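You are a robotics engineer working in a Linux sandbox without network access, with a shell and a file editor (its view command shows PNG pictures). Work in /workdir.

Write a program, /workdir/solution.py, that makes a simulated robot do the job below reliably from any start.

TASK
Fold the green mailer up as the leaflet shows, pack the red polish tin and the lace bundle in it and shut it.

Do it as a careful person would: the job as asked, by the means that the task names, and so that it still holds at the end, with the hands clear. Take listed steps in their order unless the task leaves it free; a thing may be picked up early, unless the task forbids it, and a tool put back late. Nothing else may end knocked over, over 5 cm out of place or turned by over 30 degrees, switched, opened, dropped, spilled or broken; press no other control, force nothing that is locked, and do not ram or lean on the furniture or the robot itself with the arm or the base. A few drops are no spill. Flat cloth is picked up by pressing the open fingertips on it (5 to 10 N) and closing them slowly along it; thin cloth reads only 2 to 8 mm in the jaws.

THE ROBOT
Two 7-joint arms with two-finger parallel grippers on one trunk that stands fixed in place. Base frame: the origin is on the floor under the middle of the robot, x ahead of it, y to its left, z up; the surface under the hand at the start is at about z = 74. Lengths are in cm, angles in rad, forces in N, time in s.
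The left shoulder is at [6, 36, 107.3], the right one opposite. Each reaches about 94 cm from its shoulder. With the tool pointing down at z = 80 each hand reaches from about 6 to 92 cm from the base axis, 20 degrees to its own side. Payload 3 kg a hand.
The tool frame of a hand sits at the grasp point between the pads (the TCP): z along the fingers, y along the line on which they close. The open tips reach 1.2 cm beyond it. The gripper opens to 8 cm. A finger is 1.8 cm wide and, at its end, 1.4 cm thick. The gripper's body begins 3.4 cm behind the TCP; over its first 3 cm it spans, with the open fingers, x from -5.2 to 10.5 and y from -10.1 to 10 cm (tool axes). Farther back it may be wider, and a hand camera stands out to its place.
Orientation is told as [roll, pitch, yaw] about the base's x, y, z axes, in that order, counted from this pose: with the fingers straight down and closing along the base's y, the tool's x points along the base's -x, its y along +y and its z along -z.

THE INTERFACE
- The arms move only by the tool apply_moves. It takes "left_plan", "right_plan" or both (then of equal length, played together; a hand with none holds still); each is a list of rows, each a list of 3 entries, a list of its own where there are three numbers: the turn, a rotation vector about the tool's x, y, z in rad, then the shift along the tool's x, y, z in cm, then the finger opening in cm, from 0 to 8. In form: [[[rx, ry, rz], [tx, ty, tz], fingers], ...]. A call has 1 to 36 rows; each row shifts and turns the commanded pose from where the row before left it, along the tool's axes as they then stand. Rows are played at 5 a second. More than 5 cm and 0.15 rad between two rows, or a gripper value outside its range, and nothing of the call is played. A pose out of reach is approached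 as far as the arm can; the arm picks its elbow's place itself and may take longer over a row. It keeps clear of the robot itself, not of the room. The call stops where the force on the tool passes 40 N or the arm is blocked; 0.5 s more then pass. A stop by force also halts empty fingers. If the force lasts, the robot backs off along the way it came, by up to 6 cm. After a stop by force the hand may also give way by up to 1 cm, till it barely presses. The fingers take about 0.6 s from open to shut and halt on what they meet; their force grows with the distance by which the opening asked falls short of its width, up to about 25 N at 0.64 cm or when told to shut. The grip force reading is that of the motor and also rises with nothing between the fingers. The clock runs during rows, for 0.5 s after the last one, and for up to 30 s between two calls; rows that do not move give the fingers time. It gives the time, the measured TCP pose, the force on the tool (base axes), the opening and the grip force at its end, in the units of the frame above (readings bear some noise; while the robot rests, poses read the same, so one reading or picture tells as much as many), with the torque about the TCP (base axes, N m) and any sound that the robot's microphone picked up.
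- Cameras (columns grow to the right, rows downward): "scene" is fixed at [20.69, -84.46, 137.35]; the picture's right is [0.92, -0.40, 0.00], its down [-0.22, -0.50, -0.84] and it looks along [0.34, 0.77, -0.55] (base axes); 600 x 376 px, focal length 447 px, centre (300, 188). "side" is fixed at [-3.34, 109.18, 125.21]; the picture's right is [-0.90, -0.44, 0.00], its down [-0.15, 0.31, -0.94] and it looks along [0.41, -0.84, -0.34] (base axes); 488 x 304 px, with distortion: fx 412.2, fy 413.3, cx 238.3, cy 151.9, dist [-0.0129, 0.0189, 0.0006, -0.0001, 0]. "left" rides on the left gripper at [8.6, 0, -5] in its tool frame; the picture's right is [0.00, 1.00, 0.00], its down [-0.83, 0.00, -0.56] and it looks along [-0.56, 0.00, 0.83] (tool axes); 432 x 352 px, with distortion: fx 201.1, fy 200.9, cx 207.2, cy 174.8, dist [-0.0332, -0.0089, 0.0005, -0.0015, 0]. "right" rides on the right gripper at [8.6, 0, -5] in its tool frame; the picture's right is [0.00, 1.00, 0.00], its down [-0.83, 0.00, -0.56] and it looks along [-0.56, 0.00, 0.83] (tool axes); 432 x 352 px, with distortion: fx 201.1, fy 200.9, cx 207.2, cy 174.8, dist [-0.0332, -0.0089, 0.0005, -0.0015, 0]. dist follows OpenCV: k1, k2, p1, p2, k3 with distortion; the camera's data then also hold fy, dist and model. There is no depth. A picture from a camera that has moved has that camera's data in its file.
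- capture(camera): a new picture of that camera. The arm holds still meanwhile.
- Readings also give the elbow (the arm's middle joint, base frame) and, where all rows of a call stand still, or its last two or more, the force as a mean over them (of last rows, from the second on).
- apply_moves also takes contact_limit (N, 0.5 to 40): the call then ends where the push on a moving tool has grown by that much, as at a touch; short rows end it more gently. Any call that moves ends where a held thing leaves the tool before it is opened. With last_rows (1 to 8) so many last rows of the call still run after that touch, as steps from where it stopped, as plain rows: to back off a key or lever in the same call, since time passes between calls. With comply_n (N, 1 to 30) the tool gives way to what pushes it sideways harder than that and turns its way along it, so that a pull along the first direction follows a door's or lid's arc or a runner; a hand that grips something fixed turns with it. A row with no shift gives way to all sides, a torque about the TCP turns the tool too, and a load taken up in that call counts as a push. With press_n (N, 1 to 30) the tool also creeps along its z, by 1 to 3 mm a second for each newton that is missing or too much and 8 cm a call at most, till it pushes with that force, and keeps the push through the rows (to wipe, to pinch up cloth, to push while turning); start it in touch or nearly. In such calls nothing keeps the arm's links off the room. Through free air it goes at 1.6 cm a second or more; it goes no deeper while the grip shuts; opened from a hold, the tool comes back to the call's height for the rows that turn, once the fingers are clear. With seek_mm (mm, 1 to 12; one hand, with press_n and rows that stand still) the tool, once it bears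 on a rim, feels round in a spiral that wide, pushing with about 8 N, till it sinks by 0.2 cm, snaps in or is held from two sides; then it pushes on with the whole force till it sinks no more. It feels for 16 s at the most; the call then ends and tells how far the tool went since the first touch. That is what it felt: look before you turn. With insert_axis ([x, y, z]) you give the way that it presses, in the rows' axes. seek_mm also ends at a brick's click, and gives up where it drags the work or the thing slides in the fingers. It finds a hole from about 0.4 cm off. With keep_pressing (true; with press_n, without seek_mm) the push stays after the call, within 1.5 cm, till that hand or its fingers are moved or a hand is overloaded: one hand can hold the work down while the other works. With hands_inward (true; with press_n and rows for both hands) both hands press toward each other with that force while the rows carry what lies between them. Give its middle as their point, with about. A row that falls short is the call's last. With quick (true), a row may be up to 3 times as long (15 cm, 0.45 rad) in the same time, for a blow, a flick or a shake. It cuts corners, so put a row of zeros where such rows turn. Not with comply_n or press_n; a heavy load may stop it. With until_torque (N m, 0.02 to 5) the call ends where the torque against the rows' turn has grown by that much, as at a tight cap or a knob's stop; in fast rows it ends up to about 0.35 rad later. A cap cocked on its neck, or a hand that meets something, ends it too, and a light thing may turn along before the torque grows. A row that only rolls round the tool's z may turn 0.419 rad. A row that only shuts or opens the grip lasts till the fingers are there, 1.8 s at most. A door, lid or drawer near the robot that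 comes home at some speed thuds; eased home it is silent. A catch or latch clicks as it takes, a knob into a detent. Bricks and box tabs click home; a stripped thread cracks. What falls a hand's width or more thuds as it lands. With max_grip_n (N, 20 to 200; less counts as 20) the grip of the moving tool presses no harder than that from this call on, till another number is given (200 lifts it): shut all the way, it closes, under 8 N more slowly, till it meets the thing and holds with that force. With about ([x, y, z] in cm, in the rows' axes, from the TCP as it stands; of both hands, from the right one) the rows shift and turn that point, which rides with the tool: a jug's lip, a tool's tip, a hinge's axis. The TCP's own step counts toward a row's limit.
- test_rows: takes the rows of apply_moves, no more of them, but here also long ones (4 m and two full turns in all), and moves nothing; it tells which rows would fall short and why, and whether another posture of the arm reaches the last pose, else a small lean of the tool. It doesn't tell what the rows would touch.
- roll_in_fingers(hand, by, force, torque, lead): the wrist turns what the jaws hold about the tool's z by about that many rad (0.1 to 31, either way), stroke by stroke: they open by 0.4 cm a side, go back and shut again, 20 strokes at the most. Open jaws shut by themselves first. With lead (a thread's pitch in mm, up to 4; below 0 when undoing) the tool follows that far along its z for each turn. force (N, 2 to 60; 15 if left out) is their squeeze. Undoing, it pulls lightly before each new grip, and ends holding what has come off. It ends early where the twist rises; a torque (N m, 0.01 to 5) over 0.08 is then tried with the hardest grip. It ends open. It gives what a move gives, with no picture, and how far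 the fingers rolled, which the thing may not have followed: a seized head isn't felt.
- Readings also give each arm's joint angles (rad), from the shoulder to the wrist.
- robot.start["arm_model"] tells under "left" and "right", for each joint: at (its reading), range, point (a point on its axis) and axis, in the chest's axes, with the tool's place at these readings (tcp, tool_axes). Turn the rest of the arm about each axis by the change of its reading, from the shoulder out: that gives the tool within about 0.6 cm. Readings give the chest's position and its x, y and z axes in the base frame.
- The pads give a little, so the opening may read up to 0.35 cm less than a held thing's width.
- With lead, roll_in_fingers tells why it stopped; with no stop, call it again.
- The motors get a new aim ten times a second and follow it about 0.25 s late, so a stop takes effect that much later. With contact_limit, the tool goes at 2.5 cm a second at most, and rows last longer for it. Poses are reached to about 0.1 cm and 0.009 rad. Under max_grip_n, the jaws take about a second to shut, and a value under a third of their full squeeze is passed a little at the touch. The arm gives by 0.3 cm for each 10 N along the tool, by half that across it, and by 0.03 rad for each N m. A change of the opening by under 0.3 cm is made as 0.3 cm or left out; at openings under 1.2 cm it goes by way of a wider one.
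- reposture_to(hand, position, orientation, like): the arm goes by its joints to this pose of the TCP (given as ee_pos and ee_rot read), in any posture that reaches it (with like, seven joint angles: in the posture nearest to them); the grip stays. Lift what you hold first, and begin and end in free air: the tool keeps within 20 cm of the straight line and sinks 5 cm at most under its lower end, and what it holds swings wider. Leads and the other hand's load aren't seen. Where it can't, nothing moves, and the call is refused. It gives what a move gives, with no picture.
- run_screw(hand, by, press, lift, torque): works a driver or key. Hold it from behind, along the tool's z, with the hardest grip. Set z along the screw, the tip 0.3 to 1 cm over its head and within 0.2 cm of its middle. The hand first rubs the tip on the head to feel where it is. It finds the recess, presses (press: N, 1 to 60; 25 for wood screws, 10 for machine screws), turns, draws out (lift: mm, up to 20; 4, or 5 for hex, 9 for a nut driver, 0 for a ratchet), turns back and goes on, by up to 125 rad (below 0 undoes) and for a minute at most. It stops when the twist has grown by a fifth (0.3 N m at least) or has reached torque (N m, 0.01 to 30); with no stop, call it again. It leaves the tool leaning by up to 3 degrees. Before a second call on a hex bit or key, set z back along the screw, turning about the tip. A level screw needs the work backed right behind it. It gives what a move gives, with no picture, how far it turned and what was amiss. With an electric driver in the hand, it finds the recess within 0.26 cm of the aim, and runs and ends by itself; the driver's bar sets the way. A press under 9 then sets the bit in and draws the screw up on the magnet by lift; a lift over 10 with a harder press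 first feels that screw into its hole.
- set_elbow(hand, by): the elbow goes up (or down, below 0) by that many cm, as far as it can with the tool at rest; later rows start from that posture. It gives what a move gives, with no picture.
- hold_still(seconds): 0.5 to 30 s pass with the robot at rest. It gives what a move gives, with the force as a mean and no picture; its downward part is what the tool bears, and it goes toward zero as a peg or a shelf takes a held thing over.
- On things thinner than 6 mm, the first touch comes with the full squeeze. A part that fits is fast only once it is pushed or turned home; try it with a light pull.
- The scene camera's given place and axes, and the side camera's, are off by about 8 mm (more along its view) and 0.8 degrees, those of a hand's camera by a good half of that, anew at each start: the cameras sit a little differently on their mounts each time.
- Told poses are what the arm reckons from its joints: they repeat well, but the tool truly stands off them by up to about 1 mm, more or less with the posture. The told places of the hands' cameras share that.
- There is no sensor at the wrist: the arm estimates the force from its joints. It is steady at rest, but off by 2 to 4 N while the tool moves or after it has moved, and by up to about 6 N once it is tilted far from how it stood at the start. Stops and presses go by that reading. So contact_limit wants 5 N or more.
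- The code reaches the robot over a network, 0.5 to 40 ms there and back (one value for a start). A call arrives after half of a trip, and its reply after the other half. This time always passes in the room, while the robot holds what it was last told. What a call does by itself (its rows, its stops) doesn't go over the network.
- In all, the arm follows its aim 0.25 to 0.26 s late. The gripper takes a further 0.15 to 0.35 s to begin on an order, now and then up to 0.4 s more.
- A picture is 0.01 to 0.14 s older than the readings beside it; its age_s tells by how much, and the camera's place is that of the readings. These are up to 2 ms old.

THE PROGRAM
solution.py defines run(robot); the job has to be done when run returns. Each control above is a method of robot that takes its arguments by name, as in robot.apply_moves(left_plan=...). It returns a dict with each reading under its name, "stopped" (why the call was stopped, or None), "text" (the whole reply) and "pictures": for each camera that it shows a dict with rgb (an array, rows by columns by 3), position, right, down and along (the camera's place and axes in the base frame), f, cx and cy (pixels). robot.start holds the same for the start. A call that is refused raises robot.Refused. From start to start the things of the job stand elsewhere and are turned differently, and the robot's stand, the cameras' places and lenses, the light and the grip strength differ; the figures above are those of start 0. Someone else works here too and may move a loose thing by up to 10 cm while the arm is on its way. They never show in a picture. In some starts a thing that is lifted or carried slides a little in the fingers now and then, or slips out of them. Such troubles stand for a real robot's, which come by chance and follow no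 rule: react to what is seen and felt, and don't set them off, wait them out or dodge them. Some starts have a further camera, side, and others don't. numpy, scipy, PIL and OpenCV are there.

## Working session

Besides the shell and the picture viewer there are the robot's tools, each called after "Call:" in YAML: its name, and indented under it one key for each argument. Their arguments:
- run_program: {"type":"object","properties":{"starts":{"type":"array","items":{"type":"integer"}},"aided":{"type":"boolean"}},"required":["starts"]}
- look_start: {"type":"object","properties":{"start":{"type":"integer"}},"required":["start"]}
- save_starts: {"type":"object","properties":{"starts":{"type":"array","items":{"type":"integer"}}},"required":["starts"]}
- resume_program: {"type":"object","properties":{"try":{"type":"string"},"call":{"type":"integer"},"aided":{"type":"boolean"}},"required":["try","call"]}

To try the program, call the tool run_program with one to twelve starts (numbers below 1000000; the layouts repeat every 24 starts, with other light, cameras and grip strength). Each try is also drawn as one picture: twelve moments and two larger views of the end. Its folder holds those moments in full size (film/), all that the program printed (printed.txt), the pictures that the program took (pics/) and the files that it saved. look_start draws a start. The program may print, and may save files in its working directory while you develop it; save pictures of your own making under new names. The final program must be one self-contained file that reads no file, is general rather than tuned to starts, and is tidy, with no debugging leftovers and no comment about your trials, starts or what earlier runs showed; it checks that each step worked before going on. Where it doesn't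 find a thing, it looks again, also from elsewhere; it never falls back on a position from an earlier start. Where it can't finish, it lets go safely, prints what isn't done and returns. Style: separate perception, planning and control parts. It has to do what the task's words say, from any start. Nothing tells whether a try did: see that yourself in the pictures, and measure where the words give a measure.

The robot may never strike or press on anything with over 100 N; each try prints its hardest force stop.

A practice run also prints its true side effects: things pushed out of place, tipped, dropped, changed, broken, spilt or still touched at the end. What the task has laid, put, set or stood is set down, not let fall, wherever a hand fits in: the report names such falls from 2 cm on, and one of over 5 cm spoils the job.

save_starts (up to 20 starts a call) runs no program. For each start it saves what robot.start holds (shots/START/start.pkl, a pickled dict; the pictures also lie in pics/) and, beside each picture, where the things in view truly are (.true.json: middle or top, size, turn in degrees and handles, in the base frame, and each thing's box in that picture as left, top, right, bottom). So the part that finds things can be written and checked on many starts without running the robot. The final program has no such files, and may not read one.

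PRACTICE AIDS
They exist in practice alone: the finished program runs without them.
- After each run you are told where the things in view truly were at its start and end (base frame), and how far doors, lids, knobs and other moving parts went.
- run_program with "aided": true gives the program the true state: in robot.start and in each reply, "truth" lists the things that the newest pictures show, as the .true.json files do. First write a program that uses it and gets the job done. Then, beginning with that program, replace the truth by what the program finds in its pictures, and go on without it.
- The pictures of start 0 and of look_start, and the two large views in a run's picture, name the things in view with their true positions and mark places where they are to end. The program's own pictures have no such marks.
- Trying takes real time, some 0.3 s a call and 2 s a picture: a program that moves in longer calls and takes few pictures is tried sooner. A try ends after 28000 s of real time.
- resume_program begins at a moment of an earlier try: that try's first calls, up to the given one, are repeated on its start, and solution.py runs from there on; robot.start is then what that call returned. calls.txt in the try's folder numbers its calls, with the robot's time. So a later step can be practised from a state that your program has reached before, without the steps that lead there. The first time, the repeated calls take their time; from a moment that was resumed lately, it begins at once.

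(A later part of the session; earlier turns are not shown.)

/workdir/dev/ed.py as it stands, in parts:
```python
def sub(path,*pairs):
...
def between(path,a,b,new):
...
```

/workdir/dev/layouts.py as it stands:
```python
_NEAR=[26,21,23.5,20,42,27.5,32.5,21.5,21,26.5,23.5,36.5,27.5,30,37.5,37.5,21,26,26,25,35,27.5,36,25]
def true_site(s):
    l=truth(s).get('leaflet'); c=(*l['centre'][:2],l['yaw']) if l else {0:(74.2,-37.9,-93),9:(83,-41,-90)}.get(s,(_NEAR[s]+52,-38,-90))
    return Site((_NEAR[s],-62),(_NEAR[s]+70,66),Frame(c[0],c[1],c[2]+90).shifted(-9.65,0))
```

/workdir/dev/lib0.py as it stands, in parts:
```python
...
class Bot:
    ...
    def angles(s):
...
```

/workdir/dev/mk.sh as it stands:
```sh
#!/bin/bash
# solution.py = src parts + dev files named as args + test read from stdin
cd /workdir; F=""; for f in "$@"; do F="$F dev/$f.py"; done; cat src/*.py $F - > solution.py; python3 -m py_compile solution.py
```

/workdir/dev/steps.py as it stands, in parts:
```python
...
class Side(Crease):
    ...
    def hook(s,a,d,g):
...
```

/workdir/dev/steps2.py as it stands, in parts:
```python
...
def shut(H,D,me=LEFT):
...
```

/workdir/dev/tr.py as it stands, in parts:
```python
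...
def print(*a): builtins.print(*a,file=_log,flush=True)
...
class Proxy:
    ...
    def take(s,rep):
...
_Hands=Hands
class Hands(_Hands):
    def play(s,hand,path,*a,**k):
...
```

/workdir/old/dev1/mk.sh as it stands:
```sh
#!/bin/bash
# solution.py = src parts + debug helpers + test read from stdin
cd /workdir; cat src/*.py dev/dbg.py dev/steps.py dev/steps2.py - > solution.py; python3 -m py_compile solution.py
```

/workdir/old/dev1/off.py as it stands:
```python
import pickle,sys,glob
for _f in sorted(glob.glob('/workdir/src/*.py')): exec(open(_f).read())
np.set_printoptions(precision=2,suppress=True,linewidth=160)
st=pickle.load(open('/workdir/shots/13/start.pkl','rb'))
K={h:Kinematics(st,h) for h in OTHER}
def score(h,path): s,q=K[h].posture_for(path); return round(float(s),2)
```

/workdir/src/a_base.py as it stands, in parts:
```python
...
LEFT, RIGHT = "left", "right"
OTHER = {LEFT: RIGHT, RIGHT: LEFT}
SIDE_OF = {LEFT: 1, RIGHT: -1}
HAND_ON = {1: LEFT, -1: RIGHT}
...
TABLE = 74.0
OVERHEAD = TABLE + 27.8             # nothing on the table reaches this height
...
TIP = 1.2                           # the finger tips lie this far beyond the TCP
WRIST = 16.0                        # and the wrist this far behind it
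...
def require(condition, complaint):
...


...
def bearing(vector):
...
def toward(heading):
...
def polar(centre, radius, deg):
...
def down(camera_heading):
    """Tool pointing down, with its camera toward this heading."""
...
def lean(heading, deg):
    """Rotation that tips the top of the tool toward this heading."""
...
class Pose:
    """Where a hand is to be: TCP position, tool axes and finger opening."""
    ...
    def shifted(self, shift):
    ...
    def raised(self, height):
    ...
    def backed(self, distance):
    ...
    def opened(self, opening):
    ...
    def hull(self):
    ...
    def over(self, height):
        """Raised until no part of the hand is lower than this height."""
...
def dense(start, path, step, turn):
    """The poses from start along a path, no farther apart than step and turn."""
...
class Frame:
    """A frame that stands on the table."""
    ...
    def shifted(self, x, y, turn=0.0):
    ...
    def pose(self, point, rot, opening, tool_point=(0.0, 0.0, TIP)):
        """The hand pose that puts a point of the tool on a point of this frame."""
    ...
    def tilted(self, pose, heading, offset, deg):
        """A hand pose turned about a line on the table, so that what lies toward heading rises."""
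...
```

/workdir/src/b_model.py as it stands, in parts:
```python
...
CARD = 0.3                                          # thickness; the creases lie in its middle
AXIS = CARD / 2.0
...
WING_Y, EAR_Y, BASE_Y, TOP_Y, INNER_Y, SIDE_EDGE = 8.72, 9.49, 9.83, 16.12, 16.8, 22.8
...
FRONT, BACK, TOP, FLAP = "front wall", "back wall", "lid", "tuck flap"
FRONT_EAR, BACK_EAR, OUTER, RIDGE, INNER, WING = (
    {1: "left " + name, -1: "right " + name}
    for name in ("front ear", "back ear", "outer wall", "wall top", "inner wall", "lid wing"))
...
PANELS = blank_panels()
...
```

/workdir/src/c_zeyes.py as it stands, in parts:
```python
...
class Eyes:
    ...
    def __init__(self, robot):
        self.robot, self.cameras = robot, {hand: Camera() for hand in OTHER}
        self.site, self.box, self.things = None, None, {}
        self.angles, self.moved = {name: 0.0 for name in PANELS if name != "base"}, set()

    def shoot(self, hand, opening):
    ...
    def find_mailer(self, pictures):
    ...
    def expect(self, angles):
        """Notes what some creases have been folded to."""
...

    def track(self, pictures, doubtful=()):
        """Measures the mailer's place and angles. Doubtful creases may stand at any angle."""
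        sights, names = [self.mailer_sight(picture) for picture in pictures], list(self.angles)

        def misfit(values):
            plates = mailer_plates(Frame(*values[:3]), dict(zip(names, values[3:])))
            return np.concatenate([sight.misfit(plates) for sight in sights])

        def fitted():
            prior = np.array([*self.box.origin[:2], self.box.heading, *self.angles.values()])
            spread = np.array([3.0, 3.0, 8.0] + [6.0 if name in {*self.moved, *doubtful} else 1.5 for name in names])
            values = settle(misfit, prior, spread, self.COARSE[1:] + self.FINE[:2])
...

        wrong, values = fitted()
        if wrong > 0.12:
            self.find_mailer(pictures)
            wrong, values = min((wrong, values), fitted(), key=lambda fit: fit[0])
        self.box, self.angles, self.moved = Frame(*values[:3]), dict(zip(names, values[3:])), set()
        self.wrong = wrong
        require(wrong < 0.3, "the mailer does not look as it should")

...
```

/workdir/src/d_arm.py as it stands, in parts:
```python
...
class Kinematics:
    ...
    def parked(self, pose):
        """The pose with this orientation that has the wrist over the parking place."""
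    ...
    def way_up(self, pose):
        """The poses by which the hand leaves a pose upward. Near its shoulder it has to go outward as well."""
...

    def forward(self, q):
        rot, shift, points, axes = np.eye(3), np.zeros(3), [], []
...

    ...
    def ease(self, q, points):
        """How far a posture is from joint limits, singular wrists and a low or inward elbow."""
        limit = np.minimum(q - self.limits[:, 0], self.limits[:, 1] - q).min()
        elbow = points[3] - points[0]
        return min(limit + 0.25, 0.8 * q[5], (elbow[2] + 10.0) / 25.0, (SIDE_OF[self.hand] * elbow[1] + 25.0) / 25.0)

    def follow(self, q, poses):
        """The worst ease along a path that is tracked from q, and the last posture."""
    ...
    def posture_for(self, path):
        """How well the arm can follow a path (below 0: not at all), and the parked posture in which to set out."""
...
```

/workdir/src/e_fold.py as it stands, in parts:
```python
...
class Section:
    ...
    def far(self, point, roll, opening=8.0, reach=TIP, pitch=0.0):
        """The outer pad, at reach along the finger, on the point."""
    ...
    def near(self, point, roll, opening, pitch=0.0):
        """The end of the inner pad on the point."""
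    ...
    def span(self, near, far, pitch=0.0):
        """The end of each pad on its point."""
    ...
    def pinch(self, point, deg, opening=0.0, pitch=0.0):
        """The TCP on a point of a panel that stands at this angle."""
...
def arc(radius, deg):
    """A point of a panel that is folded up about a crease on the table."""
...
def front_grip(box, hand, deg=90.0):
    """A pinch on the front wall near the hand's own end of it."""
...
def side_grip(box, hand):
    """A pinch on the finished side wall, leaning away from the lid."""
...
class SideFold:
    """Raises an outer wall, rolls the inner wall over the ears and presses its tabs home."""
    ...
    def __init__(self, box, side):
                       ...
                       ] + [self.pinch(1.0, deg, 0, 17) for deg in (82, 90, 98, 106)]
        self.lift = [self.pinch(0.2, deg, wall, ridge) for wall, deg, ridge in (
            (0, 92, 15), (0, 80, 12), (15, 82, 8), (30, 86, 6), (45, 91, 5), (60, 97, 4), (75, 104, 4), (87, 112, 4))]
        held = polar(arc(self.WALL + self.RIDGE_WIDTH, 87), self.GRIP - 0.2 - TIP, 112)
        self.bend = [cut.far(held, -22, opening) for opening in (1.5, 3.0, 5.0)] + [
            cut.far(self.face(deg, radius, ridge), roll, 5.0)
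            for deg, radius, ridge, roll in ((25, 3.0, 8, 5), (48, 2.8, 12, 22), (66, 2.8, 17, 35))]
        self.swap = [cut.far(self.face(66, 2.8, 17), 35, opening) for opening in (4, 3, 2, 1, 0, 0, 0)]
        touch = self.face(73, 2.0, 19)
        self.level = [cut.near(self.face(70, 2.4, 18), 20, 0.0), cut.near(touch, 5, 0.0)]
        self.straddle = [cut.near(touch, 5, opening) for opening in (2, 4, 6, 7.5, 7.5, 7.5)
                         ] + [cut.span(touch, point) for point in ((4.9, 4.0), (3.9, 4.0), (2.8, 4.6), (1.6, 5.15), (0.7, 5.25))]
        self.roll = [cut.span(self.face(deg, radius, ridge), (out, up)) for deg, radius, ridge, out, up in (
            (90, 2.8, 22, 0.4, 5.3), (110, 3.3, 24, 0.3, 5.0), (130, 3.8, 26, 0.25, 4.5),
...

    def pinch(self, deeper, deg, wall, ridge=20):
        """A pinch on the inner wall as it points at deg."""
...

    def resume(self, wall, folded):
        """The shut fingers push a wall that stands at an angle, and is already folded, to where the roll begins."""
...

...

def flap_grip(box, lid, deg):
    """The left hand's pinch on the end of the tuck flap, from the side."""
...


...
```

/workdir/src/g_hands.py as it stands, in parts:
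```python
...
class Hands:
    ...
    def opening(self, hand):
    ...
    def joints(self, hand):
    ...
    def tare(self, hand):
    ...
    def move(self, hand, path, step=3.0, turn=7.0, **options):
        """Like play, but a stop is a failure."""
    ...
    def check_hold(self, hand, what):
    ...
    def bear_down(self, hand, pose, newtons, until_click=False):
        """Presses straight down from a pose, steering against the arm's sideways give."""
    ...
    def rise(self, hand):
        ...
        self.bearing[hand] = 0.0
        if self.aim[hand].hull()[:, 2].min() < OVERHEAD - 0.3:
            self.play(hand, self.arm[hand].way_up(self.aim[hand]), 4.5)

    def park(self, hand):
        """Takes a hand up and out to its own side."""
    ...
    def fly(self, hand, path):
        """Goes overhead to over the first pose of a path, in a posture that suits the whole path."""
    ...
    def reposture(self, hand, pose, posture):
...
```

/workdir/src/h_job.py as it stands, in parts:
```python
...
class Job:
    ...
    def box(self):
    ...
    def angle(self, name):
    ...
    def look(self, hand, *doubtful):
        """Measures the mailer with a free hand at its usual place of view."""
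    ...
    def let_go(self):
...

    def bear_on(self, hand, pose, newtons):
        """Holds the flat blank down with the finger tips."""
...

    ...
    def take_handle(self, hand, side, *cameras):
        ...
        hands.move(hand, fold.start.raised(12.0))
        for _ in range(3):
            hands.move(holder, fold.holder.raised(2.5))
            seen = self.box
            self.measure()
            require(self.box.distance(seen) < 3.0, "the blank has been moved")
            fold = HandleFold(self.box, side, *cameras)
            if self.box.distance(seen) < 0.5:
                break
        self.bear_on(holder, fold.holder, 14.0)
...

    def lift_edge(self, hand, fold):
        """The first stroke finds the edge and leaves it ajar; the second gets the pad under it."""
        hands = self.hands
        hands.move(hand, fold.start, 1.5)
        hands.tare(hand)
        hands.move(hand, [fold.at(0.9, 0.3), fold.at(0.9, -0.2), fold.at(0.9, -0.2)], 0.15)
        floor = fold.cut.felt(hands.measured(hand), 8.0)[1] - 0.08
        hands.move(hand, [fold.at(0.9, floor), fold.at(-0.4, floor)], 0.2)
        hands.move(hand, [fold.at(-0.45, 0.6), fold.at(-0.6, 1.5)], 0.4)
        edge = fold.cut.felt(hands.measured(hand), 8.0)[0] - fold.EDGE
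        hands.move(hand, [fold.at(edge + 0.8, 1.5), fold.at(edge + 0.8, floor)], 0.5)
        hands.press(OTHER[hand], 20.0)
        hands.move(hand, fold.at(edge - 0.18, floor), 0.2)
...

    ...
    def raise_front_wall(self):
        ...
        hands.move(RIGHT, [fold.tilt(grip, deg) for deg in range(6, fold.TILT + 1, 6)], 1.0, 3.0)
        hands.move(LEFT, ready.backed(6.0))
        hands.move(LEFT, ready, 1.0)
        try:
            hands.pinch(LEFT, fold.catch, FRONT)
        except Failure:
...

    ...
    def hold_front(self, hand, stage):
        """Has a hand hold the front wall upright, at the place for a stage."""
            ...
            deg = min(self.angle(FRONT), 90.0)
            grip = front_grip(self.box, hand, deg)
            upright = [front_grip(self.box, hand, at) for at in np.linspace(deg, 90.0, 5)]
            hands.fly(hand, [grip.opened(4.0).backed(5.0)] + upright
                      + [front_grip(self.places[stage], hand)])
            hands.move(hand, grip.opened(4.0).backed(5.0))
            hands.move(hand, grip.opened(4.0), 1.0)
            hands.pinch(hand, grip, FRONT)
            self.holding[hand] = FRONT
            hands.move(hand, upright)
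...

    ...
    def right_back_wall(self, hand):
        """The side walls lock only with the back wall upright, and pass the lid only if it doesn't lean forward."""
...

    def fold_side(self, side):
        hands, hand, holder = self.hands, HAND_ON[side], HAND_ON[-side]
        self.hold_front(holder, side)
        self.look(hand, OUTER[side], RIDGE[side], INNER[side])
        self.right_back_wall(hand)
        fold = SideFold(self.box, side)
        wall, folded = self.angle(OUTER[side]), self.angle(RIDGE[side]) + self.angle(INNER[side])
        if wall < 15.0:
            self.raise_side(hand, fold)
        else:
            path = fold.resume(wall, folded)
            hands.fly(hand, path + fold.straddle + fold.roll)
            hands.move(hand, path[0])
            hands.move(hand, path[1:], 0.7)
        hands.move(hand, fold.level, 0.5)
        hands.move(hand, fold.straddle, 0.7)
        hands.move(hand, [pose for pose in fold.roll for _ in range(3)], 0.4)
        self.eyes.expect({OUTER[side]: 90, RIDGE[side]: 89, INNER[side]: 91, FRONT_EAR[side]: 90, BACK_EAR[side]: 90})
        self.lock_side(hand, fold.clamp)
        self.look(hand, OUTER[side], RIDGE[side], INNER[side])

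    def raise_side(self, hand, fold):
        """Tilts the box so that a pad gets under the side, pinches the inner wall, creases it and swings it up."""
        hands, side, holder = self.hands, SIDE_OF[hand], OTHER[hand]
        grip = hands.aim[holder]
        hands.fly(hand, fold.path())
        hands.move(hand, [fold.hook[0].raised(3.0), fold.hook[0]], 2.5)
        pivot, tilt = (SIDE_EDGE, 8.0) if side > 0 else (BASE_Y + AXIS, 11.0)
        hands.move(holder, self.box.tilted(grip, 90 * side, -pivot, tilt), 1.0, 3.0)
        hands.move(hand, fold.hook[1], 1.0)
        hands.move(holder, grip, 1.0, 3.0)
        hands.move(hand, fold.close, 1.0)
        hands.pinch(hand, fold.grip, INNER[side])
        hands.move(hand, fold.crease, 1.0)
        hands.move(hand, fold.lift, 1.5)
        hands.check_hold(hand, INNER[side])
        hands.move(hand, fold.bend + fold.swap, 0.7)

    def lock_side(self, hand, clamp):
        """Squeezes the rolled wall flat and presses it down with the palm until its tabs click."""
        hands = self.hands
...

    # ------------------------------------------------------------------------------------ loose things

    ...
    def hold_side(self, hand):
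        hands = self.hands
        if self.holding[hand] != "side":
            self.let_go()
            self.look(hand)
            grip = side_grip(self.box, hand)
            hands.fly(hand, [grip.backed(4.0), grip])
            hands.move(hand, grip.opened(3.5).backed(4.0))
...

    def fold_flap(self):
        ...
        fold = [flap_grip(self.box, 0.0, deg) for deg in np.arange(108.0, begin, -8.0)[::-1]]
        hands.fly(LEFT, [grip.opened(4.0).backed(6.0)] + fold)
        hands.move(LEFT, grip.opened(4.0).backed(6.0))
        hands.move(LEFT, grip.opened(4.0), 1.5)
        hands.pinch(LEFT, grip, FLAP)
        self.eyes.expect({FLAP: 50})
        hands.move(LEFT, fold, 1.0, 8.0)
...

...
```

```bash
cd /workdir && cat dev/ed.py && cp -r src bak/src_c && cat > tmp/e1.py <<'E'
exec(open('/workdir/dev/ed.py').read())
sub('d_arm','''        """How far a posture is from joint limits, singular wrists and a low or inward elbow."""
        limit = np.minimum(q - self.limits[:, 0], self.limits[:, 1] - q).min()
        elbow = points[3] - points[0]
        return min(limit + 0.25, 0.8 * q[5], (elbow[2] + 10.0) / 25.0, (SIDE_OF[self.hand] * elbow[1] + 25.0) / 25.0)
''','''        """How far a posture is from joint limits, a singular wrist, and an elbow that is low, inward or shut."""
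        limit = np.minimum(q - self.limits[:, 0], self.limits[:, 1] - q).min()
        _, outward, up = (points[3] - points[0]) * (1, SIDE_OF[self.hand], 1)
        return min(limit + 0.25, 0.8 * q[5], 2.5 * (2.9 - q[3]), (up + 10.0) / 25.0, (outward + 25.0) / 25.0)
''')
between('e_fold','        self.lift = [self.pinch(0.2, deg, wall, ridge)','        self.roll = [','''        held = polar(arc(self.WALL + self.RIDGE_WIDTH, 87), self.GRIP - 0.2 - TIP, 112)
        self.bend = [cut.far(held, -22, opening) for opening in (1.5, 3.0, 5.0)]
        self.bend += [cut.far((-1.0, 9.5), 5, 5.0), cut.far((-1.3, 8.6), 24, 5.0)]
        self.bend += [cut.far((-1.7, 8.1), 38, opening) for opening in (5, 4, 3, 2, 1, 0, 0, 0)]
        self.bend += [cut.near((-1.1, 7.95), 22, 0.0)]
        self.straddle = [cut.near((-0.4, 7.85), 8, opening) for opening in (0, 2, 4, 6, 7.5, 7.5, 7.5)]
        self.straddle += [cut.span((near, 7.8), far) for near, far in (
            (-0.5, (5.8, 3.7)), (-0.8, (4.4, 3.8)), (-1.3, (3.0, 4.5)), (-1.8, (1.6, 5.15)), (-2.1, (0.7, 5.25)))]
''')
between('e_fold','    def resume(self, wall, folded):','def flap_grip','''    def lift(self, begin):
        """The pinch swings the outer wall up from an angle."""
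        return [self.pinch(0.2, deg, wall, ridge) for wall, deg, ridge in (
            (0, 92, 15), (0, 80, 12), (15, 82, 8), (30, 86, 6), (45, 91, 5), (60, 97, 4), (75, 104, 4), (87, 112, 4)
        ) if wall >= min(begin, 87)]

    def scoop(self, begin):
        """The open fingers lift the outer wall from an angle, its inner wall being folded over already."""
        path = [self.cut.far(arc(5.4, deg), 38) for deg in np.linspace(np.clip(begin - 12, 14, 60), 85, 8)]
        return [path[0].backed(5.0)] + path

    def path(self):
        return self.hook + self.close + self.crease + self.lift(0) + self.bend + self.straddle + self.roll


''')
between('h_job','    def fold_side(self, side):','    # ------------------------------------------------------------------------------------ loose things','''    def fold_side(self, side):
        hands, hand, holder = self.hands, HAND_ON[side], HAND_ON[-side]
        creases = OUTER[side], RIDGE[side], INNER[side]
        self.hold_front(holder, side)
        self.look(hand, *creases)
        self.right_back_wall(hand)
        fold = SideFold(self.box, side)
        wall, ridge, inner = (self.angle(crease) for crease in creases)
        self.eyes.expect(dict(zip(creases, (28, 15, 65))))
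        if ridge + inner > 70.0:
            scoop = fold.scoop(wall)
            hands.fly(hand, scoop + fold.roll)
            hands.move(hand, scoop[0])
            hands.move(hand, scoop[1:], 0.7)
        else:
            if wall < 15.0:
                self.take_side(hand, fold)
            else:
                self.take(hand, fold.pinch(0.2, wall + ridge + inner, wall, ridge), INNER[side], fold.path())
            hands.move(hand, fold.lift(wall * (wall >= 15.0)), 1.5)
            hands.check_hold(hand, INNER[side])
            hands.move(hand, fold.bend + fold.straddle, 0.6)
        hands.move(hand, [pose for pose in fold.roll for _ in range(3)], 0.4)
        self.lock_side(hand, fold.clamp)
        self.eyes.hope({name: 90 for name in (*creases, FRONT_EAR[side], BACK_EAR[side], BACK)})
        self.look(hand, *creases)

    def take_side(self, hand, fold):
        """Tilts the box so that a pad gets under its flat side, pinches the inner wall and creases it."""
        hands, side, holder = self.hands, SIDE_OF[hand], OTHER[hand]
        grip = hands.aim[holder]
        hands.fly(hand, fold.path())
        hands.move(hand, [fold.hook[0].raised(3.0), fold.hook[0]], 2.5)
        pivot, tilt = (SIDE_EDGE, 8.0) if side > 0 else (BASE_Y + AXIS, 11.0)
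        hands.move(holder, self.box.tilted(grip, 90 * side, -pivot, tilt), 1.0, 3.0)
        hands.move(hand, fold.hook[1], 1.0)
        hands.move(holder, grip, 1.0, 3.0)
        hands.move(hand, fold.close, 1.0)
        hands.pinch(hand, fold.grip, INNER[side])
        hands.move(hand, fold.crease, 1.0)

    def lock_side(self, hand, clamp):
        """Squeezes the rolled wall flat and presses it down with the palm until its tabs click."""
        hands = self.hands
        hands.clicked = False
        for _ in range(4):
            hands.move(hand, [clamp.opened(1.5)] + [clamp.opened(0.0)] * 6, 0.3)
            require(hands.opening(hand) > 1.7 * CARD, "the wall did not roll over")
            hands.move(hand, [clamp] * 5)
            hands.tare(hand)
            hands.bear_down(hand, clamp, 30.0, until_click=True)
            if hands.clicked:
                break
            hands.play(hand, [hands.aim[hand].opened(2.0)] * 3)
            hands.move(hand, clamp.opened(2.0), 0.3)
        hands.play(hand, [hands.aim[hand].opened(3.0)] * 4)
        hands.bear_down(hand, clamp, 26.0)
        hands.move(hand, hands.aim[hand].raised(6.0), 1.0)

''')
sub('h_job','''    def bear_on(self, hand, pose, newtons):''','''    def take(self, hand, grip, what, further):
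        """Comes astride a standing panel along the fingers and pinches it, in a posture that suits a further path."""
        hands, astride = self.hands, grip.opened(4.0)
        hands.fly(hand, [astride.backed(5.0), grip] + further)
        hands.move(hand, astride.backed(5.0))
        hands.move(hand, astride, 1.0)
        hands.pinch(hand, grip, what)

    def bear_on(self, hand, pose, newtons):''')
sub('h_job','''            grip = front_grip(self.box, hand, deg)
            upright = [front_grip(self.box, hand, at) for at in np.linspace(deg, 90.0, 5)]
            hands.fly(hand, [grip.opened(4.0).backed(5.0)] + upright
                      + [front_grip(self.places[stage], hand)])
            hands.move(hand, grip.opened(4.0).backed(5.0))
            hands.move(hand, grip.opened(4.0), 1.0)
            hands.pinch(hand, grip, FRONT)
''','''            upright = [front_grip(self.box, hand, at) for at in np.linspace(deg, 90.0, 5)]
            self.take(hand, upright[0], FRONT, upright + [front_grip(self.places[stage], hand)])
''')
sub('h_job','''        hands.fly(LEFT, [grip.opened(4.0).backed(6.0)] + fold)
        hands.move(LEFT, grip.opened(4.0).backed(6.0))
        hands.move(LEFT, grip.opened(4.0), 1.5)
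        hands.pinch(LEFT, grip, FLAP)
''','''        self.take(LEFT, grip, FLAP, fold)
''')
sub('h_job','''        hands = self.hands
        if self.holding[hand] != "side":
            self.let_go()
            self.look(hand)
            grip = side_grip(self.box, hand)
            hands.fly(hand, [grip.backed(4.0), grip])
            hands.move(hand, grip.opened(3.5).backed(4.0))
            hands.move(hand, grip.opened(3.5), 1.0)
            hands.pinch(hand, grip, "side wall")
''','''        if self.holding[hand] != "side":
            self.let_go()
            self.look(hand)
            self.take(hand, side_grip(self.box, hand), "side wall", [side_grip(self.places["closing"], hand)], 3.5)
''')
sub('h_job','''    def take(self, hand, grip, what, further):''','''    def take(self, hand, grip, what, further, opening=4.0):''')
sub('h_job','''self.hands, grip.opened(4.0)
        hands.fly(hand, [astride''','''self.hands, grip.opened(opening)
        hands.fly(hand, [astride''')
sub('h_job','''        hands.move(LEFT, ready.backed(6.0))
        hands.move(LEFT, ready, 1.0)
        try:
''','''        try:
            hands.move(LEFT, ready.backed(6.0))
            hands.move(LEFT, ready, 1.0)
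''')
sub('c_zeyes','''        self.angles, self.moved = {name: 0.0 for name in PANELS if name != "base"}, set()
''','''        self.angles, self.moved, self.hoped = {name: 0.0 for name in PANELS if name != "base"}, set(), {}
''')
sub('c_zeyes','''    def track(self, pictures''','''    def hope(self, angles):
        """Notes what some creases have been folded to, unless they sprang back."""
        self.hoped = angles
        self.moved.update(angles)

    def track(self, pictures''')
sub('c_zeyes','''        def fitted():
            prior = np.array([*self.box.origin[:2], self.box.heading, *self.angles.values()])
''','''        def fitted(angles):
            prior = np.array([*self.box.origin[:2], self.box.heading, *angles.values()])
''')
sub('c_zeyes','''        wrong, values = fitted()
        if wrong > 0.12:
            self.find_mailer(pictures)
            wrong, values = min((wrong, values), fitted(), key=lambda fit: fit[0])
        self.box, self.angles, self.moved = Frame(*values[:3]), dict(zip(names, values[3:])), set()
''','''        guesses = [{**self.angles, **self.hoped}] + [self.angles] * bool(self.hoped)
        wrong, values = min(map(fitted, guesses), key=lambda fit: fit[0])
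        if wrong > 0.12:
            self.angles = dict(zip(names, values[3:])) if self.hoped else self.angles
            self.find_mailer(pictures)
            wrong, values = min((wrong, values), fitted(self.angles), key=lambda fit: fit[0])
        self.box, self.angles, self.moved, self.hoped = Frame(*values[:3]), dict(zip(names, values[3:])), set(), {}
''')
E
python3 tmp/e1.py; grep -hE "lock_side:[0-9]+/fold_side" runs/08[45]_start{9,13}/detail.txt | grep -oE "[LR]\*[^ ]*F\[[^]]*\]/[0-9.]*" | awk -F/ '$2<0.9||($2>1.0&&$2<1.5){printf "%s ",$2}'
```

```text
def sub(path,*pairs):
    path='/workdir/src/'+path+'.py' if '/' not in path else path
    s=open(path).read()
    for a,b in zip(pairs[::2],pairs[1::2]):
        assert s.count(a)>=1,(path,a)
        s=s.replace(a,b)
    open(path,'w').write(s)
def between(path,a,b,new):
    path='/workdir/src/'+path+'.py' if '/' not in path else path
    s=open(path).read(); i=s.index(a); j=s.index(b,i+1) if b else len(s)
    open(path,'w').write(s[:i]+new+s[j:])
1.33 1.08 1.01 1.08 1.04 1.12 1.08 1.01 1.04 1.08 1.08 1.12 
```

```bash
cd /workdir && export OMP_NUM_THREADS=1 && cat > tmp/e2.py <<'E'
exec(open('/workdir/dev/ed.py').read())
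sub('h_job','> 1.7 * CARD','> 2.5 * CARD','''        self.eyes.expect(dict(zip(creases, (28, 15, 65))))
        if ridge''','''        if ridge''','''            hands.move(hand, fold.bend + fold.straddle, 0.6)
        hands.move(hand, [pose for pose in fold.roll for _ in range(3)], 0.4)
        self.lock_side(hand, fold.clamp)
        self.eyes.hope({name: 90 for name in (*creases, FRONT_EAR[side], BACK_EAR[side], BACK)})
''','''            hands.move(hand, fold.bend + fold.straddle, 0.6)
        self.eyes.expect(dict(zip(creases, (30, 18, 75))))
        self.eyes.hope({name: 90 for name in (*creases, FRONT_EAR[side], BACK_EAR[side], BACK)})
        hands.move(hand, [pose for pose in fold.roll for _ in range(3)], 0.4)
        self.lock_side(hand, fold.clamp)
''','''            hands.move(hand, fold.lift(wall * (wall >= 15.0)), 1.5)
''','''            self.eyes.expect(dict(zip(creases, (22, 10, 35))))
            hands.move(hand, fold.lift(wall * (wall >= 15.0)), 1.5)
''')
sub('g_hands','''        if self.aim[hand].hull()[:, 2].min() < OVERHEAD - 0.3:
            self.play(hand, self.arm[hand].way_up(self.aim[hand]), 4.5)
''','''        for _ in range(3):
            if self.aim[hand].hull()[:, 2].min() > OVERHEAD - 0.3:
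                break
            why = self.play(hand, self.arm[hand].way_up(self.aim[hand]), 4.5)
            if not why or self.aim[hand].hull()[:, 2].min() > TABLE + 20.0:
                break
            self.play(hand, self.arm[hand].eased(self.aim[hand]))
''')
sub('d_arm','''    def forward(self, q):''','''    def eased(self, pose):
        """A pose a little higher, and nearer to the middle of the arm's reach."""
        offset = (pose.backed(WRIST).p - self.shoulder) * (1, 1, 0)
        return pose.shifted(5.0 * np.sign(50.0 - np.linalg.norm(offset)) * toward(bearing(offset))).raised(1.5)

    def forward(self, q):''')
E
python3 tmp/e2.py; time python3 tmp/plan.py
```

```text
0 (45,11,18) fr:(43,1,12)[0.23] ba:(46,10,32) 1:(53,8,2) -1:(50,5,-3) cl:(53,26,2) R-1:10/10 (52,38)->(61,42)0.73L(0,0.0,0) 0.38L (63,-5)->(49,-39)0.41R(0,0.0,22) 0.48R 69s
1 (36,15,-11) st:(43,10,32) fr:(40,-2,12)[0.23] ba:(43,10,32) 1:(53,8,2) -1:(50,8,-8) cl:(53,26,2) R-1:10/10 (46,45)->(49,51)0.59L(0,0.0,0) 0.65L (31,-28)->(40,-42)0.21R(0,0.0,22) 0.27R 70s
2 (38,-9,20) st:(46,10,32) fr:(40,-2,12)[0.23] ba:(46,10,32) 1:(53,8,2) -1:(53,5,2) cl:(53,23,-8) R-1:10/10 (40,20)->(40,45)0.42L(0,0.0,0) 0.33L (43,-40)->(37,-45)0.27R(0,0.0,0) 0.37R 59s
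3 (49,1,-15) st:(46,10,27) fr:(43,1,12) ba:(46,10,32) 1:(53,8,2) -1:(50,5,-3) cl:(47,-4,-13) R-1:10/10 (37,31)->(40,45)0.59L(0,0.0,22) 0.33L 0.47R 37s
4 (59,7,21) st:(52,10,32) fr:(52,10,27) ba:(52,10,42) 1:(53,8,2) -1:(56,8,2) R-1:10/10 (70,38)->(70,42)0.75L(0,0.0,0) 0.55L (57,-30)->(58,-36)0.52R(0,0.0,0) 0.45R 8s
5 (41,-3,-26) st:(46,10,32) fr:(40,10,47) 1:(53,8,2) -1:(53,8,7) cl:(50,14,-13) L1:10/10 R-1:10/10 (61,14)->(73,39)0.68L(0,0.0,0) 0.31L (44,-32)->(43,-36)0.47R(0,0.0,0) 0.27R 21s
6 (60,6,-17) st:(46,10,32) fr:(46,7,22) ba:(46,10,32) 1:(53,8,2) -1:(53,8,7) cl:(50,11,-8) R-1:10/10 (39,32)->(43,48)0.25L(0,0.0,0) 0.37L (63,-25)->(58,-36)0.59R(0,0.0,0) 0.48R 11s
7 (51,-6,-16) st:(46,10,32) 1:(53,8,2) -1:(53,8,7) cl:(50,11,-3) R-1:10/10 (33,31)->(40,48)0.36L(0,0.0,22) 0.30L 0.01R 11s
8 (36,13,1) st:(43,10,27) fr:(40,1,12)[0.21] ba:(43,10,27) 1:(53,8,-3) -1:(47,8,-3) pa:(53,8,2) cl:(50,26,7)[0.18] R-1:10/10 (55,34)->(64,39)0.47L(0,0.0,0) 0.43L (46,-27)->(46,-39)0.62R(0,0.0,0) 0.37R 51s
9 (57,-2,-71) st:(46,10,32) fr:(43,7,27) 1:(53,8,2) -1:(53,8,7) cl:(50,11,-8) R-1:14/20 R-1:10/10 R-1:10/10 (36,28)->(40,48)0.55L(0,0.0,22) 0.30L 0.41R 15s
10 (41,-2,7) st:(43,10,32) fr:(40,10,47) 1:(53,8,2) -1:(50,8,-8) cl:(53,23,2) R-1:10/10 (48,31)->(40,48)0.56L(0,0.0,0) 0.38L (47,-34)->(40,-42)0.45R(0,0.0,0) 0.33R 29s
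11 (63,10,-95) st:(49,10,32) fr:(49,10,22) ba:(49,10,37) 1:(53,8,2) -1:(53,8,7) cl:(50,8,-3) R-1:14/20 L1:20/20 R-1:10/10 (47,39)->(46,48)0.61L(0,0.0,0) 0.39L 0.58R 13s
12 (41,-6,-33) st:(46,10,32) fr:(40,10,47) 1:(53,8,2) -1:(53,8,7) cl:(50,14,-13) L1:10/10 R-1:10/10 (50,28)->(46,48)0.76L(0,0.0,0) 0.39L 0.51R 20s
13 (51,9,7) st:(46,10,32) fr:(46,7,17) ba:(46,10,32) 1:(53,8,2) -1:(53,8,7) cl:(50,11,-8) R-1:10/10 (58,38)->(61,42)0.54L(0,0.0,0) 0.28L (46,-25)->(46,-36)0.66R(180,0.0,0) 0.42R 12s
14 (52,14,-18) st:(49,10,32) fr:(49,10,27) ba:(49,10,37) 1:(53,8,2) -1:(53,8,7) cl:(53,8,-3) R-1:10/10 R-1:10/10 (44,38)->(46,48)0.44L(0,0.0,0) 0.39L (59,-28)->(64,-33)0.57R(0,0.0,0) 0.58R 9s
15 (61,-3,42) st:(49,10,32) fr:(49,10,27) ba:(49,10,37) 1:(53,8,2) -1:(53,8,7) cl:(53,8,-3) L1:10/10 R-1:10/10 (55,27)->(61,42)0.49L(0,0.0,0) 0.28L (56,-27)->(55,-36)0.47R(0,0.0,0) 0.68R 8s
16 (45,4,-15) st:(46,13,52) fr:(55,28,12)[0.21] ba:(46,13,32) 1:(53,8,2) -1:(65,17,22)[0.15] pa:(53,8,2) cl:(53,26,2) L1:7/10 FAIL neither hand can take the blank 64s
17 (58,5,66) st:(46,10,32) fr:(40,10,42) 1:(53,8,2) -1:(53,8,7) cl:(50,14,-13) L1:10/10 R-1:10/10 (36,23)->(40,48)0.63L(0,0.0,22) 0.30L (62,-20)->(55,-36)0.41R(0,0.0,0) 0.68R 19s
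18 (44,-13,-8) st:(46,10,32) fr:(46,4,12) ba:(46,10,32) 1:(53,8,2) -1:(53,5,2) cl:(47,-4,-13) R-1:20/20 (66,6)->(67,39)0.66L(0,0.0,0) 0.48L (37,-41)->(52,-45)0.56R(0,0.0,22) 0.60R 34s
19 (45,-11,121) st:(46,10,32) 1:(53,8,2) -1:(53,8,7) cl:(53,11,2) L-1:1/10 L-1:1/10 FAIL neither hand can take the blank 13s
20 (52,-9,119) st:(46,10,32) fr:(46,10,27) ba:(46,10,32) 1:(53,8,2) -1:(53,8,7) cl:(50,8,-3) R1:7/10 R-1:10/10 (66,26)->(67,39)0.70L(0,0.0,0) 0.28L (56,-31)->(55,-36)0.47R(0,0.0,0) 0.68R 10s
21 (55,10,153) st:(43,10,27) fr:(40,-2,12)[0.23] ba:(46,13,32) 1:(53,8,-3) -1:(47,8,-3) pa:(53,8,2) cl:(50,26,7)[0.18] R1:7/10 FAIL neither hand can take the blank 52s
22 (54,1,7) st:(46,10,32) fr:(46,10,27) ba:(46,10,32) 1:(53,8,2) -1:(53,8,7) cl:(50,8,-3) R-1:10/10 (65,25)->(64,39)0.66L(0,0.0,0) 0.26L 0.25R 8s
23 (45,2,115) st:(46,10,32) fr:(43,1,12) ba:(46,10,32) 1:(53,8,2) -1:(50,8,7) pa:(53,8,2) cl:(47,-4,-13) R1:7/10 R-1:10/10 (39,41)->(40,48)0.65L(0,0.0,22) 0.38L (41,-28)->(40,-36)0.38R(180,0.0,0) 0.34R 44s
real	5m47.131s
user	11m22.471s
sys	0m0.166s
```

```bash
cd /workdir && export OMP_NUM_THREADS=1 && dev/mk.sh tr <<'E'
def experiment(job):
    H=job.hands; rng=np.random.default_rng(1); out=[]
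    for i in range(70):
        hand=(LEFT,RIGHT)[i%2]; arm=H.arm[hand]; s=SIDE_OF[hand]
        a=s*rng.uniform(-60,15); tilt=rng.choice([0,25,35,50,65]); rot=lean(rng.uniform(100,260),tilt)@down(rng.uniform(0,360))
        def at(d):
            p=Pose(arm.shoulder*(1,1,0)+d*toward(a),rot,8.0).backed(-WRIST); return p.over(TABLE+5.0)
        sc,q=arm.posture_for([at(42),at(33)])
        if sc<0.1: continue
        try:
            H.reposture(hand,arm.parked(at(42)),q)
            if _Hands.play(H,hand,arm.way_up(at(42))[::-1]+[at(42)],4.5): continue
            q0=H.joints(hand); why=_Hands.play(H,hand,at(12),1.0)
            q=H.joints(hand); here=H.aim[hand]; qm=arm.follow(q0,dense(at(42),[here],8,20))[1]
            txt=str(H.state.get(why,why)); out.append((hand,q,txt)); pts=arm.forward(q)[2]
            print(hand[0],tilt,q,'dq4 %.2f'%(qm[3]-q[3]),'d %.0f'%np.linalg.norm(pts[5]-arm.shoulder),'h %.0f'%np.linalg.norm((here.backed(WRIST).p-arm.shoulder)[:2]),re.sub(r'.*row \d+: ','',txt)[:28])
            _Hands.play(H,hand,at(42)); H.park(hand)
        except Failure as e: print('F',str(e)[:60])
    pickle.dump(out,open('out.pkl','wb'))
E
```

```text
(no output)
```

Call:
run_program:
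  starts: [4]
  aided: true

```text
start 4: the program ran to its end; ended at 1024 s after 333 calls; force stops 0; side effects: none; picture: runs/086_start4/film.png
truly, at the start (base frame, cm): green mailer middle [58.8, 7.1, 74.1], turned -69.0 degrees; red polish tin middle [69.5, 38.4, 75.0], turned 158.0 degrees; green mailer inside top [59.1, 7.3, 74.3], turned -69.0 degrees; lace bundle middle [57.2, -29.5, 74.8], turned -106.0 degrees; green mailer right inner wall middle [65.7, -11.5, 74.1], turned to 0.0 degrees (shut 90.0, open 0.0); green mailer right wall top middle [64.5, -8.3, 74.1], turned to 0.0 degrees (shut 90.0, open 0.0); green mailer right front ear middle [54.9, -7.1, 74.1], turned to -0.0 degrees (shut 90.0, open 0.0); green mailer right outer wall middle [63.3, -5.0, 74.1], turned to -0.0 degrees (shut 90.0, open 0.0); green mailer right back ear middle [71.1, -1.1, 74.1], turned to 0.0 degrees (shut 90.0, open 0.0); leaflet middle [93.4, -29.8, 87.3], turned -100.0 degrees; green mailer front wall middle [50.5, 4.1, 74.1], turned to 0.0 degrees (shut 90.0, open 0.0); green mailer right lid wing middle [79.0, 2.9, 74.1], turned to 0.0 degrees (shut 90.0, open 0.0); green mailer back wall middle [67.0, 10.2, 74.1], turned to -0.0 degrees (shut 90.0, open 0.0)
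truly, at the end (base frame, cm): green mailer middle [58.8, 7.1, 74.1], turned -69.0 degrees; red polish tin middle [69.5, 38.4, 75.0], turned 158.0 degrees; green mailer inside top [59.1, 7.3, 74.3], turned -69.0 degrees; lace bundle middle [57.2, -29.5, 74.8], turned -106.0 degrees; green mailer right front ear middle [54.9, -7.1, 74.1], turned to -0.0 degrees (shut 90.0, open 0.0); green mailer right inner wall middle [65.7, -11.5, 74.1], turned to 0.0 degrees (shut 90.0, open 0.0)
truly, parts that move: green mailer right inner wall turns from 90 (shut) to 0 (open) degrees: 0 at the start, 0 to 0 on the way, 0 at the end; green mailer right wall top turns from 90 (shut) to 0 (open) degrees: 0 at the start, 0 to 0 on the way, 0 at the end; green mailer right front ear turns from 90 (shut) to 0 (open) degrees: -0 at the start, -0 to -0 on the way, -0 at the end; green mailer right outer wall turns from 90 (shut) to 0 (open) degrees: -0 at the start, -0 to -0 on the way, -0 at the end; green mailer right back ear turns from 90 (shut) to 0 (open) degrees: 0 at the start, 0 to 0 on the way, 0 at the end; green mailer front wall turns from 90 (shut) to 0 (open) degrees: 0 at the start, 0 to 0 on the way, 0 at the end; green mailer right lid wing turns from 90 (shut) to 0 (open) degrees: 0 at the start, 0 to 0 on the way, 0 at the end; green mailer back wall turns from 90 (shut) to 0 (open) degrees: -0 at the start, -0 to -0 on the way, -0 at the end
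```

```bash
cd /workdir && sed -E 's/the arm would meet the robot/BODY/; s/  +/ /g' runs/086_start4/log.txt | cut -c1-110
```

```text
 ! 3 left hand out of reach, approached as far as the arm can
l 50 [-0.55 -0.12 1.08 3.03 2.53 0.79 0.91] dq4 0.00 d 21 h 20 joint 4 at its end (1 is at 
 ! 6 left hand out of reach, approached as far as the arm can
 at [ 52.29 22.87 111.54] z [ 0.43 -0.64 -0.64] x [ 0.79 -0.08 0.6 ] goal [ 52.69 31.73 115.72] q [-1.45 0.75 
 T left hand would fall short: row 1 (row 1: joint 5, 6 at its end (1 is at the shoulder); short by 9.4 cm and
 ! 10 right hand out of reach, approached as far as the arm can
r 65 [-0.36 -0.11 1.02 3.03 -2.21 0.95 0.78] dq4 0.00 d 21 h 22 BODY
 ! 16 left hand out of reach, approached as far as the arm can
l 50 [-1.17 0.57 1.36 3.03 2.48 0.43 -0.84] dq4 -0.07 d 21 h 16 BODY
 ! 19 left hand out of reach, approached as far as the arm can
 at [ 46.83 13.14 108.27] z [ 0.19 -0.74 -0.64] x [-0.07 -0.66 0.75] goal [ 49.05 30.13 115.72] q [-1.18 0.83 
 T left hand would fall short: row 1 (row 1: joint 5, 6 at its end (1 is at the shoulder); short by 18.3 cm an
 ! 23 right hand out of reach, approached as far as the arm can
r 35 [-0.41 -0.16 0.57 3.03 -2.31 0.36 0.64] dq4 0.00 d 21 h 19 BODY
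 ! 29 left hand out of reach, approached as far as the arm can
l 0 [-0.3 0.05 0.83 3.03 -0.4 0.09 0.31] dq4 -0.13 d 22 h 29 BODY
 ! 35 right hand out of reach, approached as far as the arm can
r 35 [-0.29 -1.21 2.06 3.03 1.57 0.66 -1.47] dq4 -0.10 d 21 h 24 joint 4 at its end (1 is at 
 ! 41 stopped in row 16 (left hand): the arm was blocked (arm near the robot's body); the commanded pose is no
l 35 [ 0.07 -0.11 0.54 2.97 -0.85 0.7 -2.01] dq4 -0.07 d 23 h 28 stopped in row 16 (left hand
 ! 47 stopped in row 20 (left hand): the arm was blocked (arm near the robot's body); the commanded pose is no
l 25 [-1.94 0.04 2.49 2.94 -2.03 0.3 0.14] dq4 -0.14 d 24 h 24 stopped in row 20 (left hand
 ! 53 right hand out of reach, approached as far as the arm can
r 65 [-1.71 0.68 1.54 3.03 2.54 0.58 -3.64] dq4 -0.13 d 21 h 19 joint 4, 7 at its end (1 is 
 ! 59 left hand out of reach, approached as far as the arm can
l 35 [-2.22 0.98 1.21 3.02 -2.62 0.68 1.08] dq4 -0.00 d 22 h 21 BODY
 ! 65 right hand out of reach, approached as far as the arm can
r 0 [ 0.17 0.05 0.64 3.03 -0.49 0.07 -0.92] dq4 -0.12 d 21 h 29 BODY
 ! 71 left hand out of reach, approached as far as the arm can
l 65 [-0.29 -0.02 0.56 2.98 -1.84 1.08 2.08] dq4 -0.00 d 23 h 24 BODY
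 ! 77 right hand out of reach, approached as far as the arm can
r 25 [-1.68 0.91 1.19 3.03 -2.35 0.56 -2.37] dq4 0.00 d 21 h 20 BODY
 ! 83 stopped in row 14 (left hand): the arm was blocked (arm near the robot's body); the commanded pose is no
 ! 83 left hand out of reach, approached as far as the arm can
l 0 [-0.99 0.08 0.81 2.99 -0.52 0.12 -1.6 ] dq4 -0.12 d 23 h 30 stopped in row 14 (left hand
 ! 89 right hand out of reach, approached as far as the arm can
r 50 [-0.93 -0.24 0.85 3.03 -2.27 0.56 -1.49] dq4 0.00 d 21 h 21 joint 4 at its end (1 is at 
 ! 95 left hand out of reach, approached as far as the arm can
l 50 [-1.05 -0.23 0.9 3.03 -2.11 0.58 1.76] dq4 -0.00 d 21 h 21 BODY
 ! 101 right hand out of reach, approached as far as the arm can
r 65 [ 0.38 -0.04 0.37 3.03 -0.95 1.21 0.7 ] dq4 -0.02 d 21 h 22 BODY
 ! 107 left hand out of reach, approached as far as the arm can
l 35 [-1.91 1.03 1.15 2.97 -2.48 0.47 -0.29] dq4 0.00 d 23 h 21 BODY
 ! 113 right hand out of reach, approached as far as the arm can
r 65 [-1.88 1.54 0.86 2.83 -2.87 0.27 -1.39] dq4 -0.00 d 28 h 22 BODY
 ! 119 stopped in row 14 (left hand): the arm was blocked (arm near the robot's body); the commanded pose is n
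 ! 119 left hand out of reach, approached as far as the arm can
l 0 [-0.02 0.08 0.7 2.99 -0.58 0.1 0.76] dq4 -0.12 d 23 h 30 stopped in row 14 (left hand
 ! 125 right hand out of reach, approached as far as the arm can
r 35 [-0.12 -0.12 0.21 3.03 -1.4 0.59 0.33] dq4 0.00 d 21 h 24 joint 4 at its end (1 is at 
 ! 131 left hand out of reach, approached as far as the arm can
l 25 [-1. -0.07 0.7 3.01 -2.29 0.28 -0.13] dq4 -0.04 d 22 h 19 BODY
 ! 137 right hand out of reach, approached as far as the arm can
r 0 [-0.46 0.05 0.89 3.03 -0.41 0.09 -0.36] dq4 -0.13 d 21 h 29 BODY
 ! 143 left hand out of reach, approached as far as the arm can
l 35 [-1.02 0.85 1.15 2.91 -2.64 0.32 1.09] dq4 -0.00 d 26 h 21 BODY
 ! 149 right hand out of reach, approached as far as the arm can
r 25 [ 0.18 -0.13 0.1 3.03 -1.24 0.44 0.64] dq4 -0.02 d 21 h 26 BODY
 ! 155 left hand out of reach, approached as far as the arm can
l 0 [-0.35 0.07 0.74 3.01 -0.5 0.09 0.45] dq4 -0.12 d 22 h 29 BODY
 ! 161 right hand out of reach, approached as far as the arm can
r 50 [-2.19 1.24 1.03 2.97 -2.86 0.45 -0.55] dq4 -0.01 d 23 h 20 BODY
 ! 167 right hand out of reach, approached as far as the arm can
r 35 [-0.37 -1.15 2.05 3.03 1.57 0.58 -3.57] dq4 -0.11 d 21 h 24 joint 4 at its end (1 is at 
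 ! 173 left hand out of reach, approached as far as the arm can
l 65 [ 0.51 0.13 0.21 3.03 -1.87 1.16 0.27] dq4 0.00 d 21 h 20 joint 4 at its end (1 is at 
 ! 179 right hand out of reach, approached as far as the arm can
r 50 [-0.24 -0.21 0.72 3.03 -2.36 0.58 1.78] dq4 0.00 d 21 h 20 BODY
 ! 185 left hand out of reach, approached as far as the arm can
l 0 [ 0.04 0.06 0.71 3.02 -0.51 0.09 0.09] dq4 -0.12 d 22 h 29 BODY
 ! 191 right hand out of reach, approached as far as the arm can
r 25 [ 0.11 -0.12 0.39 3.03 -2.77 0.21 0.31] dq4 -0.11 d 21 h 16 joint 4 at its end (1 is at 
 ! 197 left hand out of reach, approached as far as the arm can
l 0 [-0.87 0.05 0.76 3.02 -0.46 0.09 0.96] dq4 -0.12 d 22 h 29 BODY
 ! 203 right hand out of reach, approached as far as the arm can
r 50 [-0.07 -0.12 0.05 3.03 2.45 0.69 -2.42] dq4 0.00 d 21 h 21 joint 4 at its end (1 is at 
 ! 209 left hand out of reach, approached as far as the arm can
l 0 [-0.01 0.06 0.83 3.02 -0.42 0.09 -1.07] dq4 -0.13 d 22 h 29 BODY
 ! 215 right hand out of reach, approached as far as the arm can
r 35 [-0.52 -0.11 0.85 3.01 -2.02 0.43 0.14] dq4 -0.01 d 22 h 21 BODY
 ! 221 left hand out of reach, approached as far as the arm can
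l 0 [-1.1 0.05 0.74 3.04 -0.4 0.07 0.18] dq4 -0.13 d 21 h 29 BODY
 ! 227 right hand out of reach, approached as far as the arm can
r 50 [ 0.53 0.04 0.02 3.03 -2.26 0.83 0.01] dq4 0.00 d 21 h 20 joint 4 at its end (1 is at 
 ! 233 left hand out of reach, approached as far as the arm can
l 0 [-0.16 0.05 0.83 3.03 -0.39 0.09 0.17] dq4 -0.13 d 21 h 29 BODY
 ! 239 left hand out of reach, approached as far as the arm can
l 0 [-0.61 0.05 0.88 3.03 -0.37 0.09 -2.69] dq4 -0.13 d 21 h 29 BODY
 ! 245 right hand out of reach, approached as far as the arm can
r 0 [-0.25 0.06 0.78 3.02 -0.46 0.09 1.34] dq4 -0.13 d 22 h 29 BODY
 ! 251 left hand out of reach, approached as far as the arm can
l 35 [-1.08 0.88 1.14 2.92 -2.62 0.34 1.24] dq4 -0.00 d 25 h 21 BODY
 ! 257 right hand out of reach, approached as far as the arm can
r 65 [-0.22 0.13 -0.03 3.03 -2.72 1.15 0.3 ] dq4 0.00 d 21 h 20 joint 4 at its end (1 is at 
 ! 263 left hand out of reach, approached as far as the arm can
l 25 [-0.34 -0.15 0.36 3.03 -2.5 0.19 1.67] dq4 -0.05 d 21 h 17 BODY
 ! 269 right hand out of reach, approached as far as the arm can
r 65 [-0.4 -0.07 0.47 3.02 -1.66 1.08 1.96] dq4 0.00 d 22 h 23 joint 4 at its end (1 is at 
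 ! 275 right hand out of reach, approached as far as the arm can
r 35 [-0.43 -0.17 0.6 3.02 -2.55 0.34 0.88] dq4 0.02 d 22 h 18 BODY
 ! 281 left hand out of reach, approached as far as the arm can
l 25 [-1.71 1.45 1.31 2.94 -2.22 1.54 1.91] dq4 -0.04 d 24 h 29 BODY
 ! 287 left hand out of reach, approached as far as the arm can
l 65 [ 0.13 -0.11 0.82 3.02 -1.99 0.98 -1.69] dq4 -0.01 d 22 h 23 BODY
 ! 293 left hand out of reach, approached as far as the arm can
l 25 [-0.6 -0.56 2.05 2.96 2.19 0.08 -2.83] dq4 -0.12 d 24 h 21 BODY
 ! 299 right hand out of reach, approached as far as the arm can
r 50 [-0.79 -0.15 0.5 3.03 -2.35 0.65 1.95] dq4 0.00 d 21 h 21 joint 4 at its end (1 is at 
 ! 305 left hand out of reach, approached as far as the arm can
l 50 [-1.44 0.26 2.08 3.03 -2.87 0.67 1.09] dq4 0.00 d 21 h 20 joint 4, 5 at its end (1 is 
 ! 308 left hand out of reach, approached as far as the arm can
 at [ 55.51 33.81 115.51] z [ 0.62 -0.44 -0.64] x [0.63 0.77 0.08] goal [ 55.94 34.83 115.72] q [ 1.28 -0.43 -
 T left hand would fall short: row 1 (row 1: joint 5, 6 at its end (1 is at the shoulder); short by 1.0 cm and
 ! 312 right hand out of reach, approached as far as the arm can
r 50 [ 1.1 -0.14 -0.16 3.03 -1.12 0.98 -2.39] dq4 -0.04 d 21 h 24 joint 4 at its end (1 is at 
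 ! 318 left hand out of reach, approached as far as the arm can
l 25 [ 0.05 -0.13 0.09 3.03 -1.22 0.45 -2.12] dq4 -0.02 d 21 h 26 joint 4 at its end (1 is at 
 ! 324 right hand out of reach, approached as far as the arm can
r 35 [-2.03 1.05 1.16 2.99 -2.45 0.51 -0.8 ] dq4 -0.00 d 23 h 22 BODY
 ! 330 left hand out of reach, approached as far as the arm can
l 65 [-1.98 0.73 1.62 3.03 1.58 0.4 -2.84] dq4 0.00 d 21 h 22 joint 4 at its end (1 is at 
end 333 t1024 peak4
```

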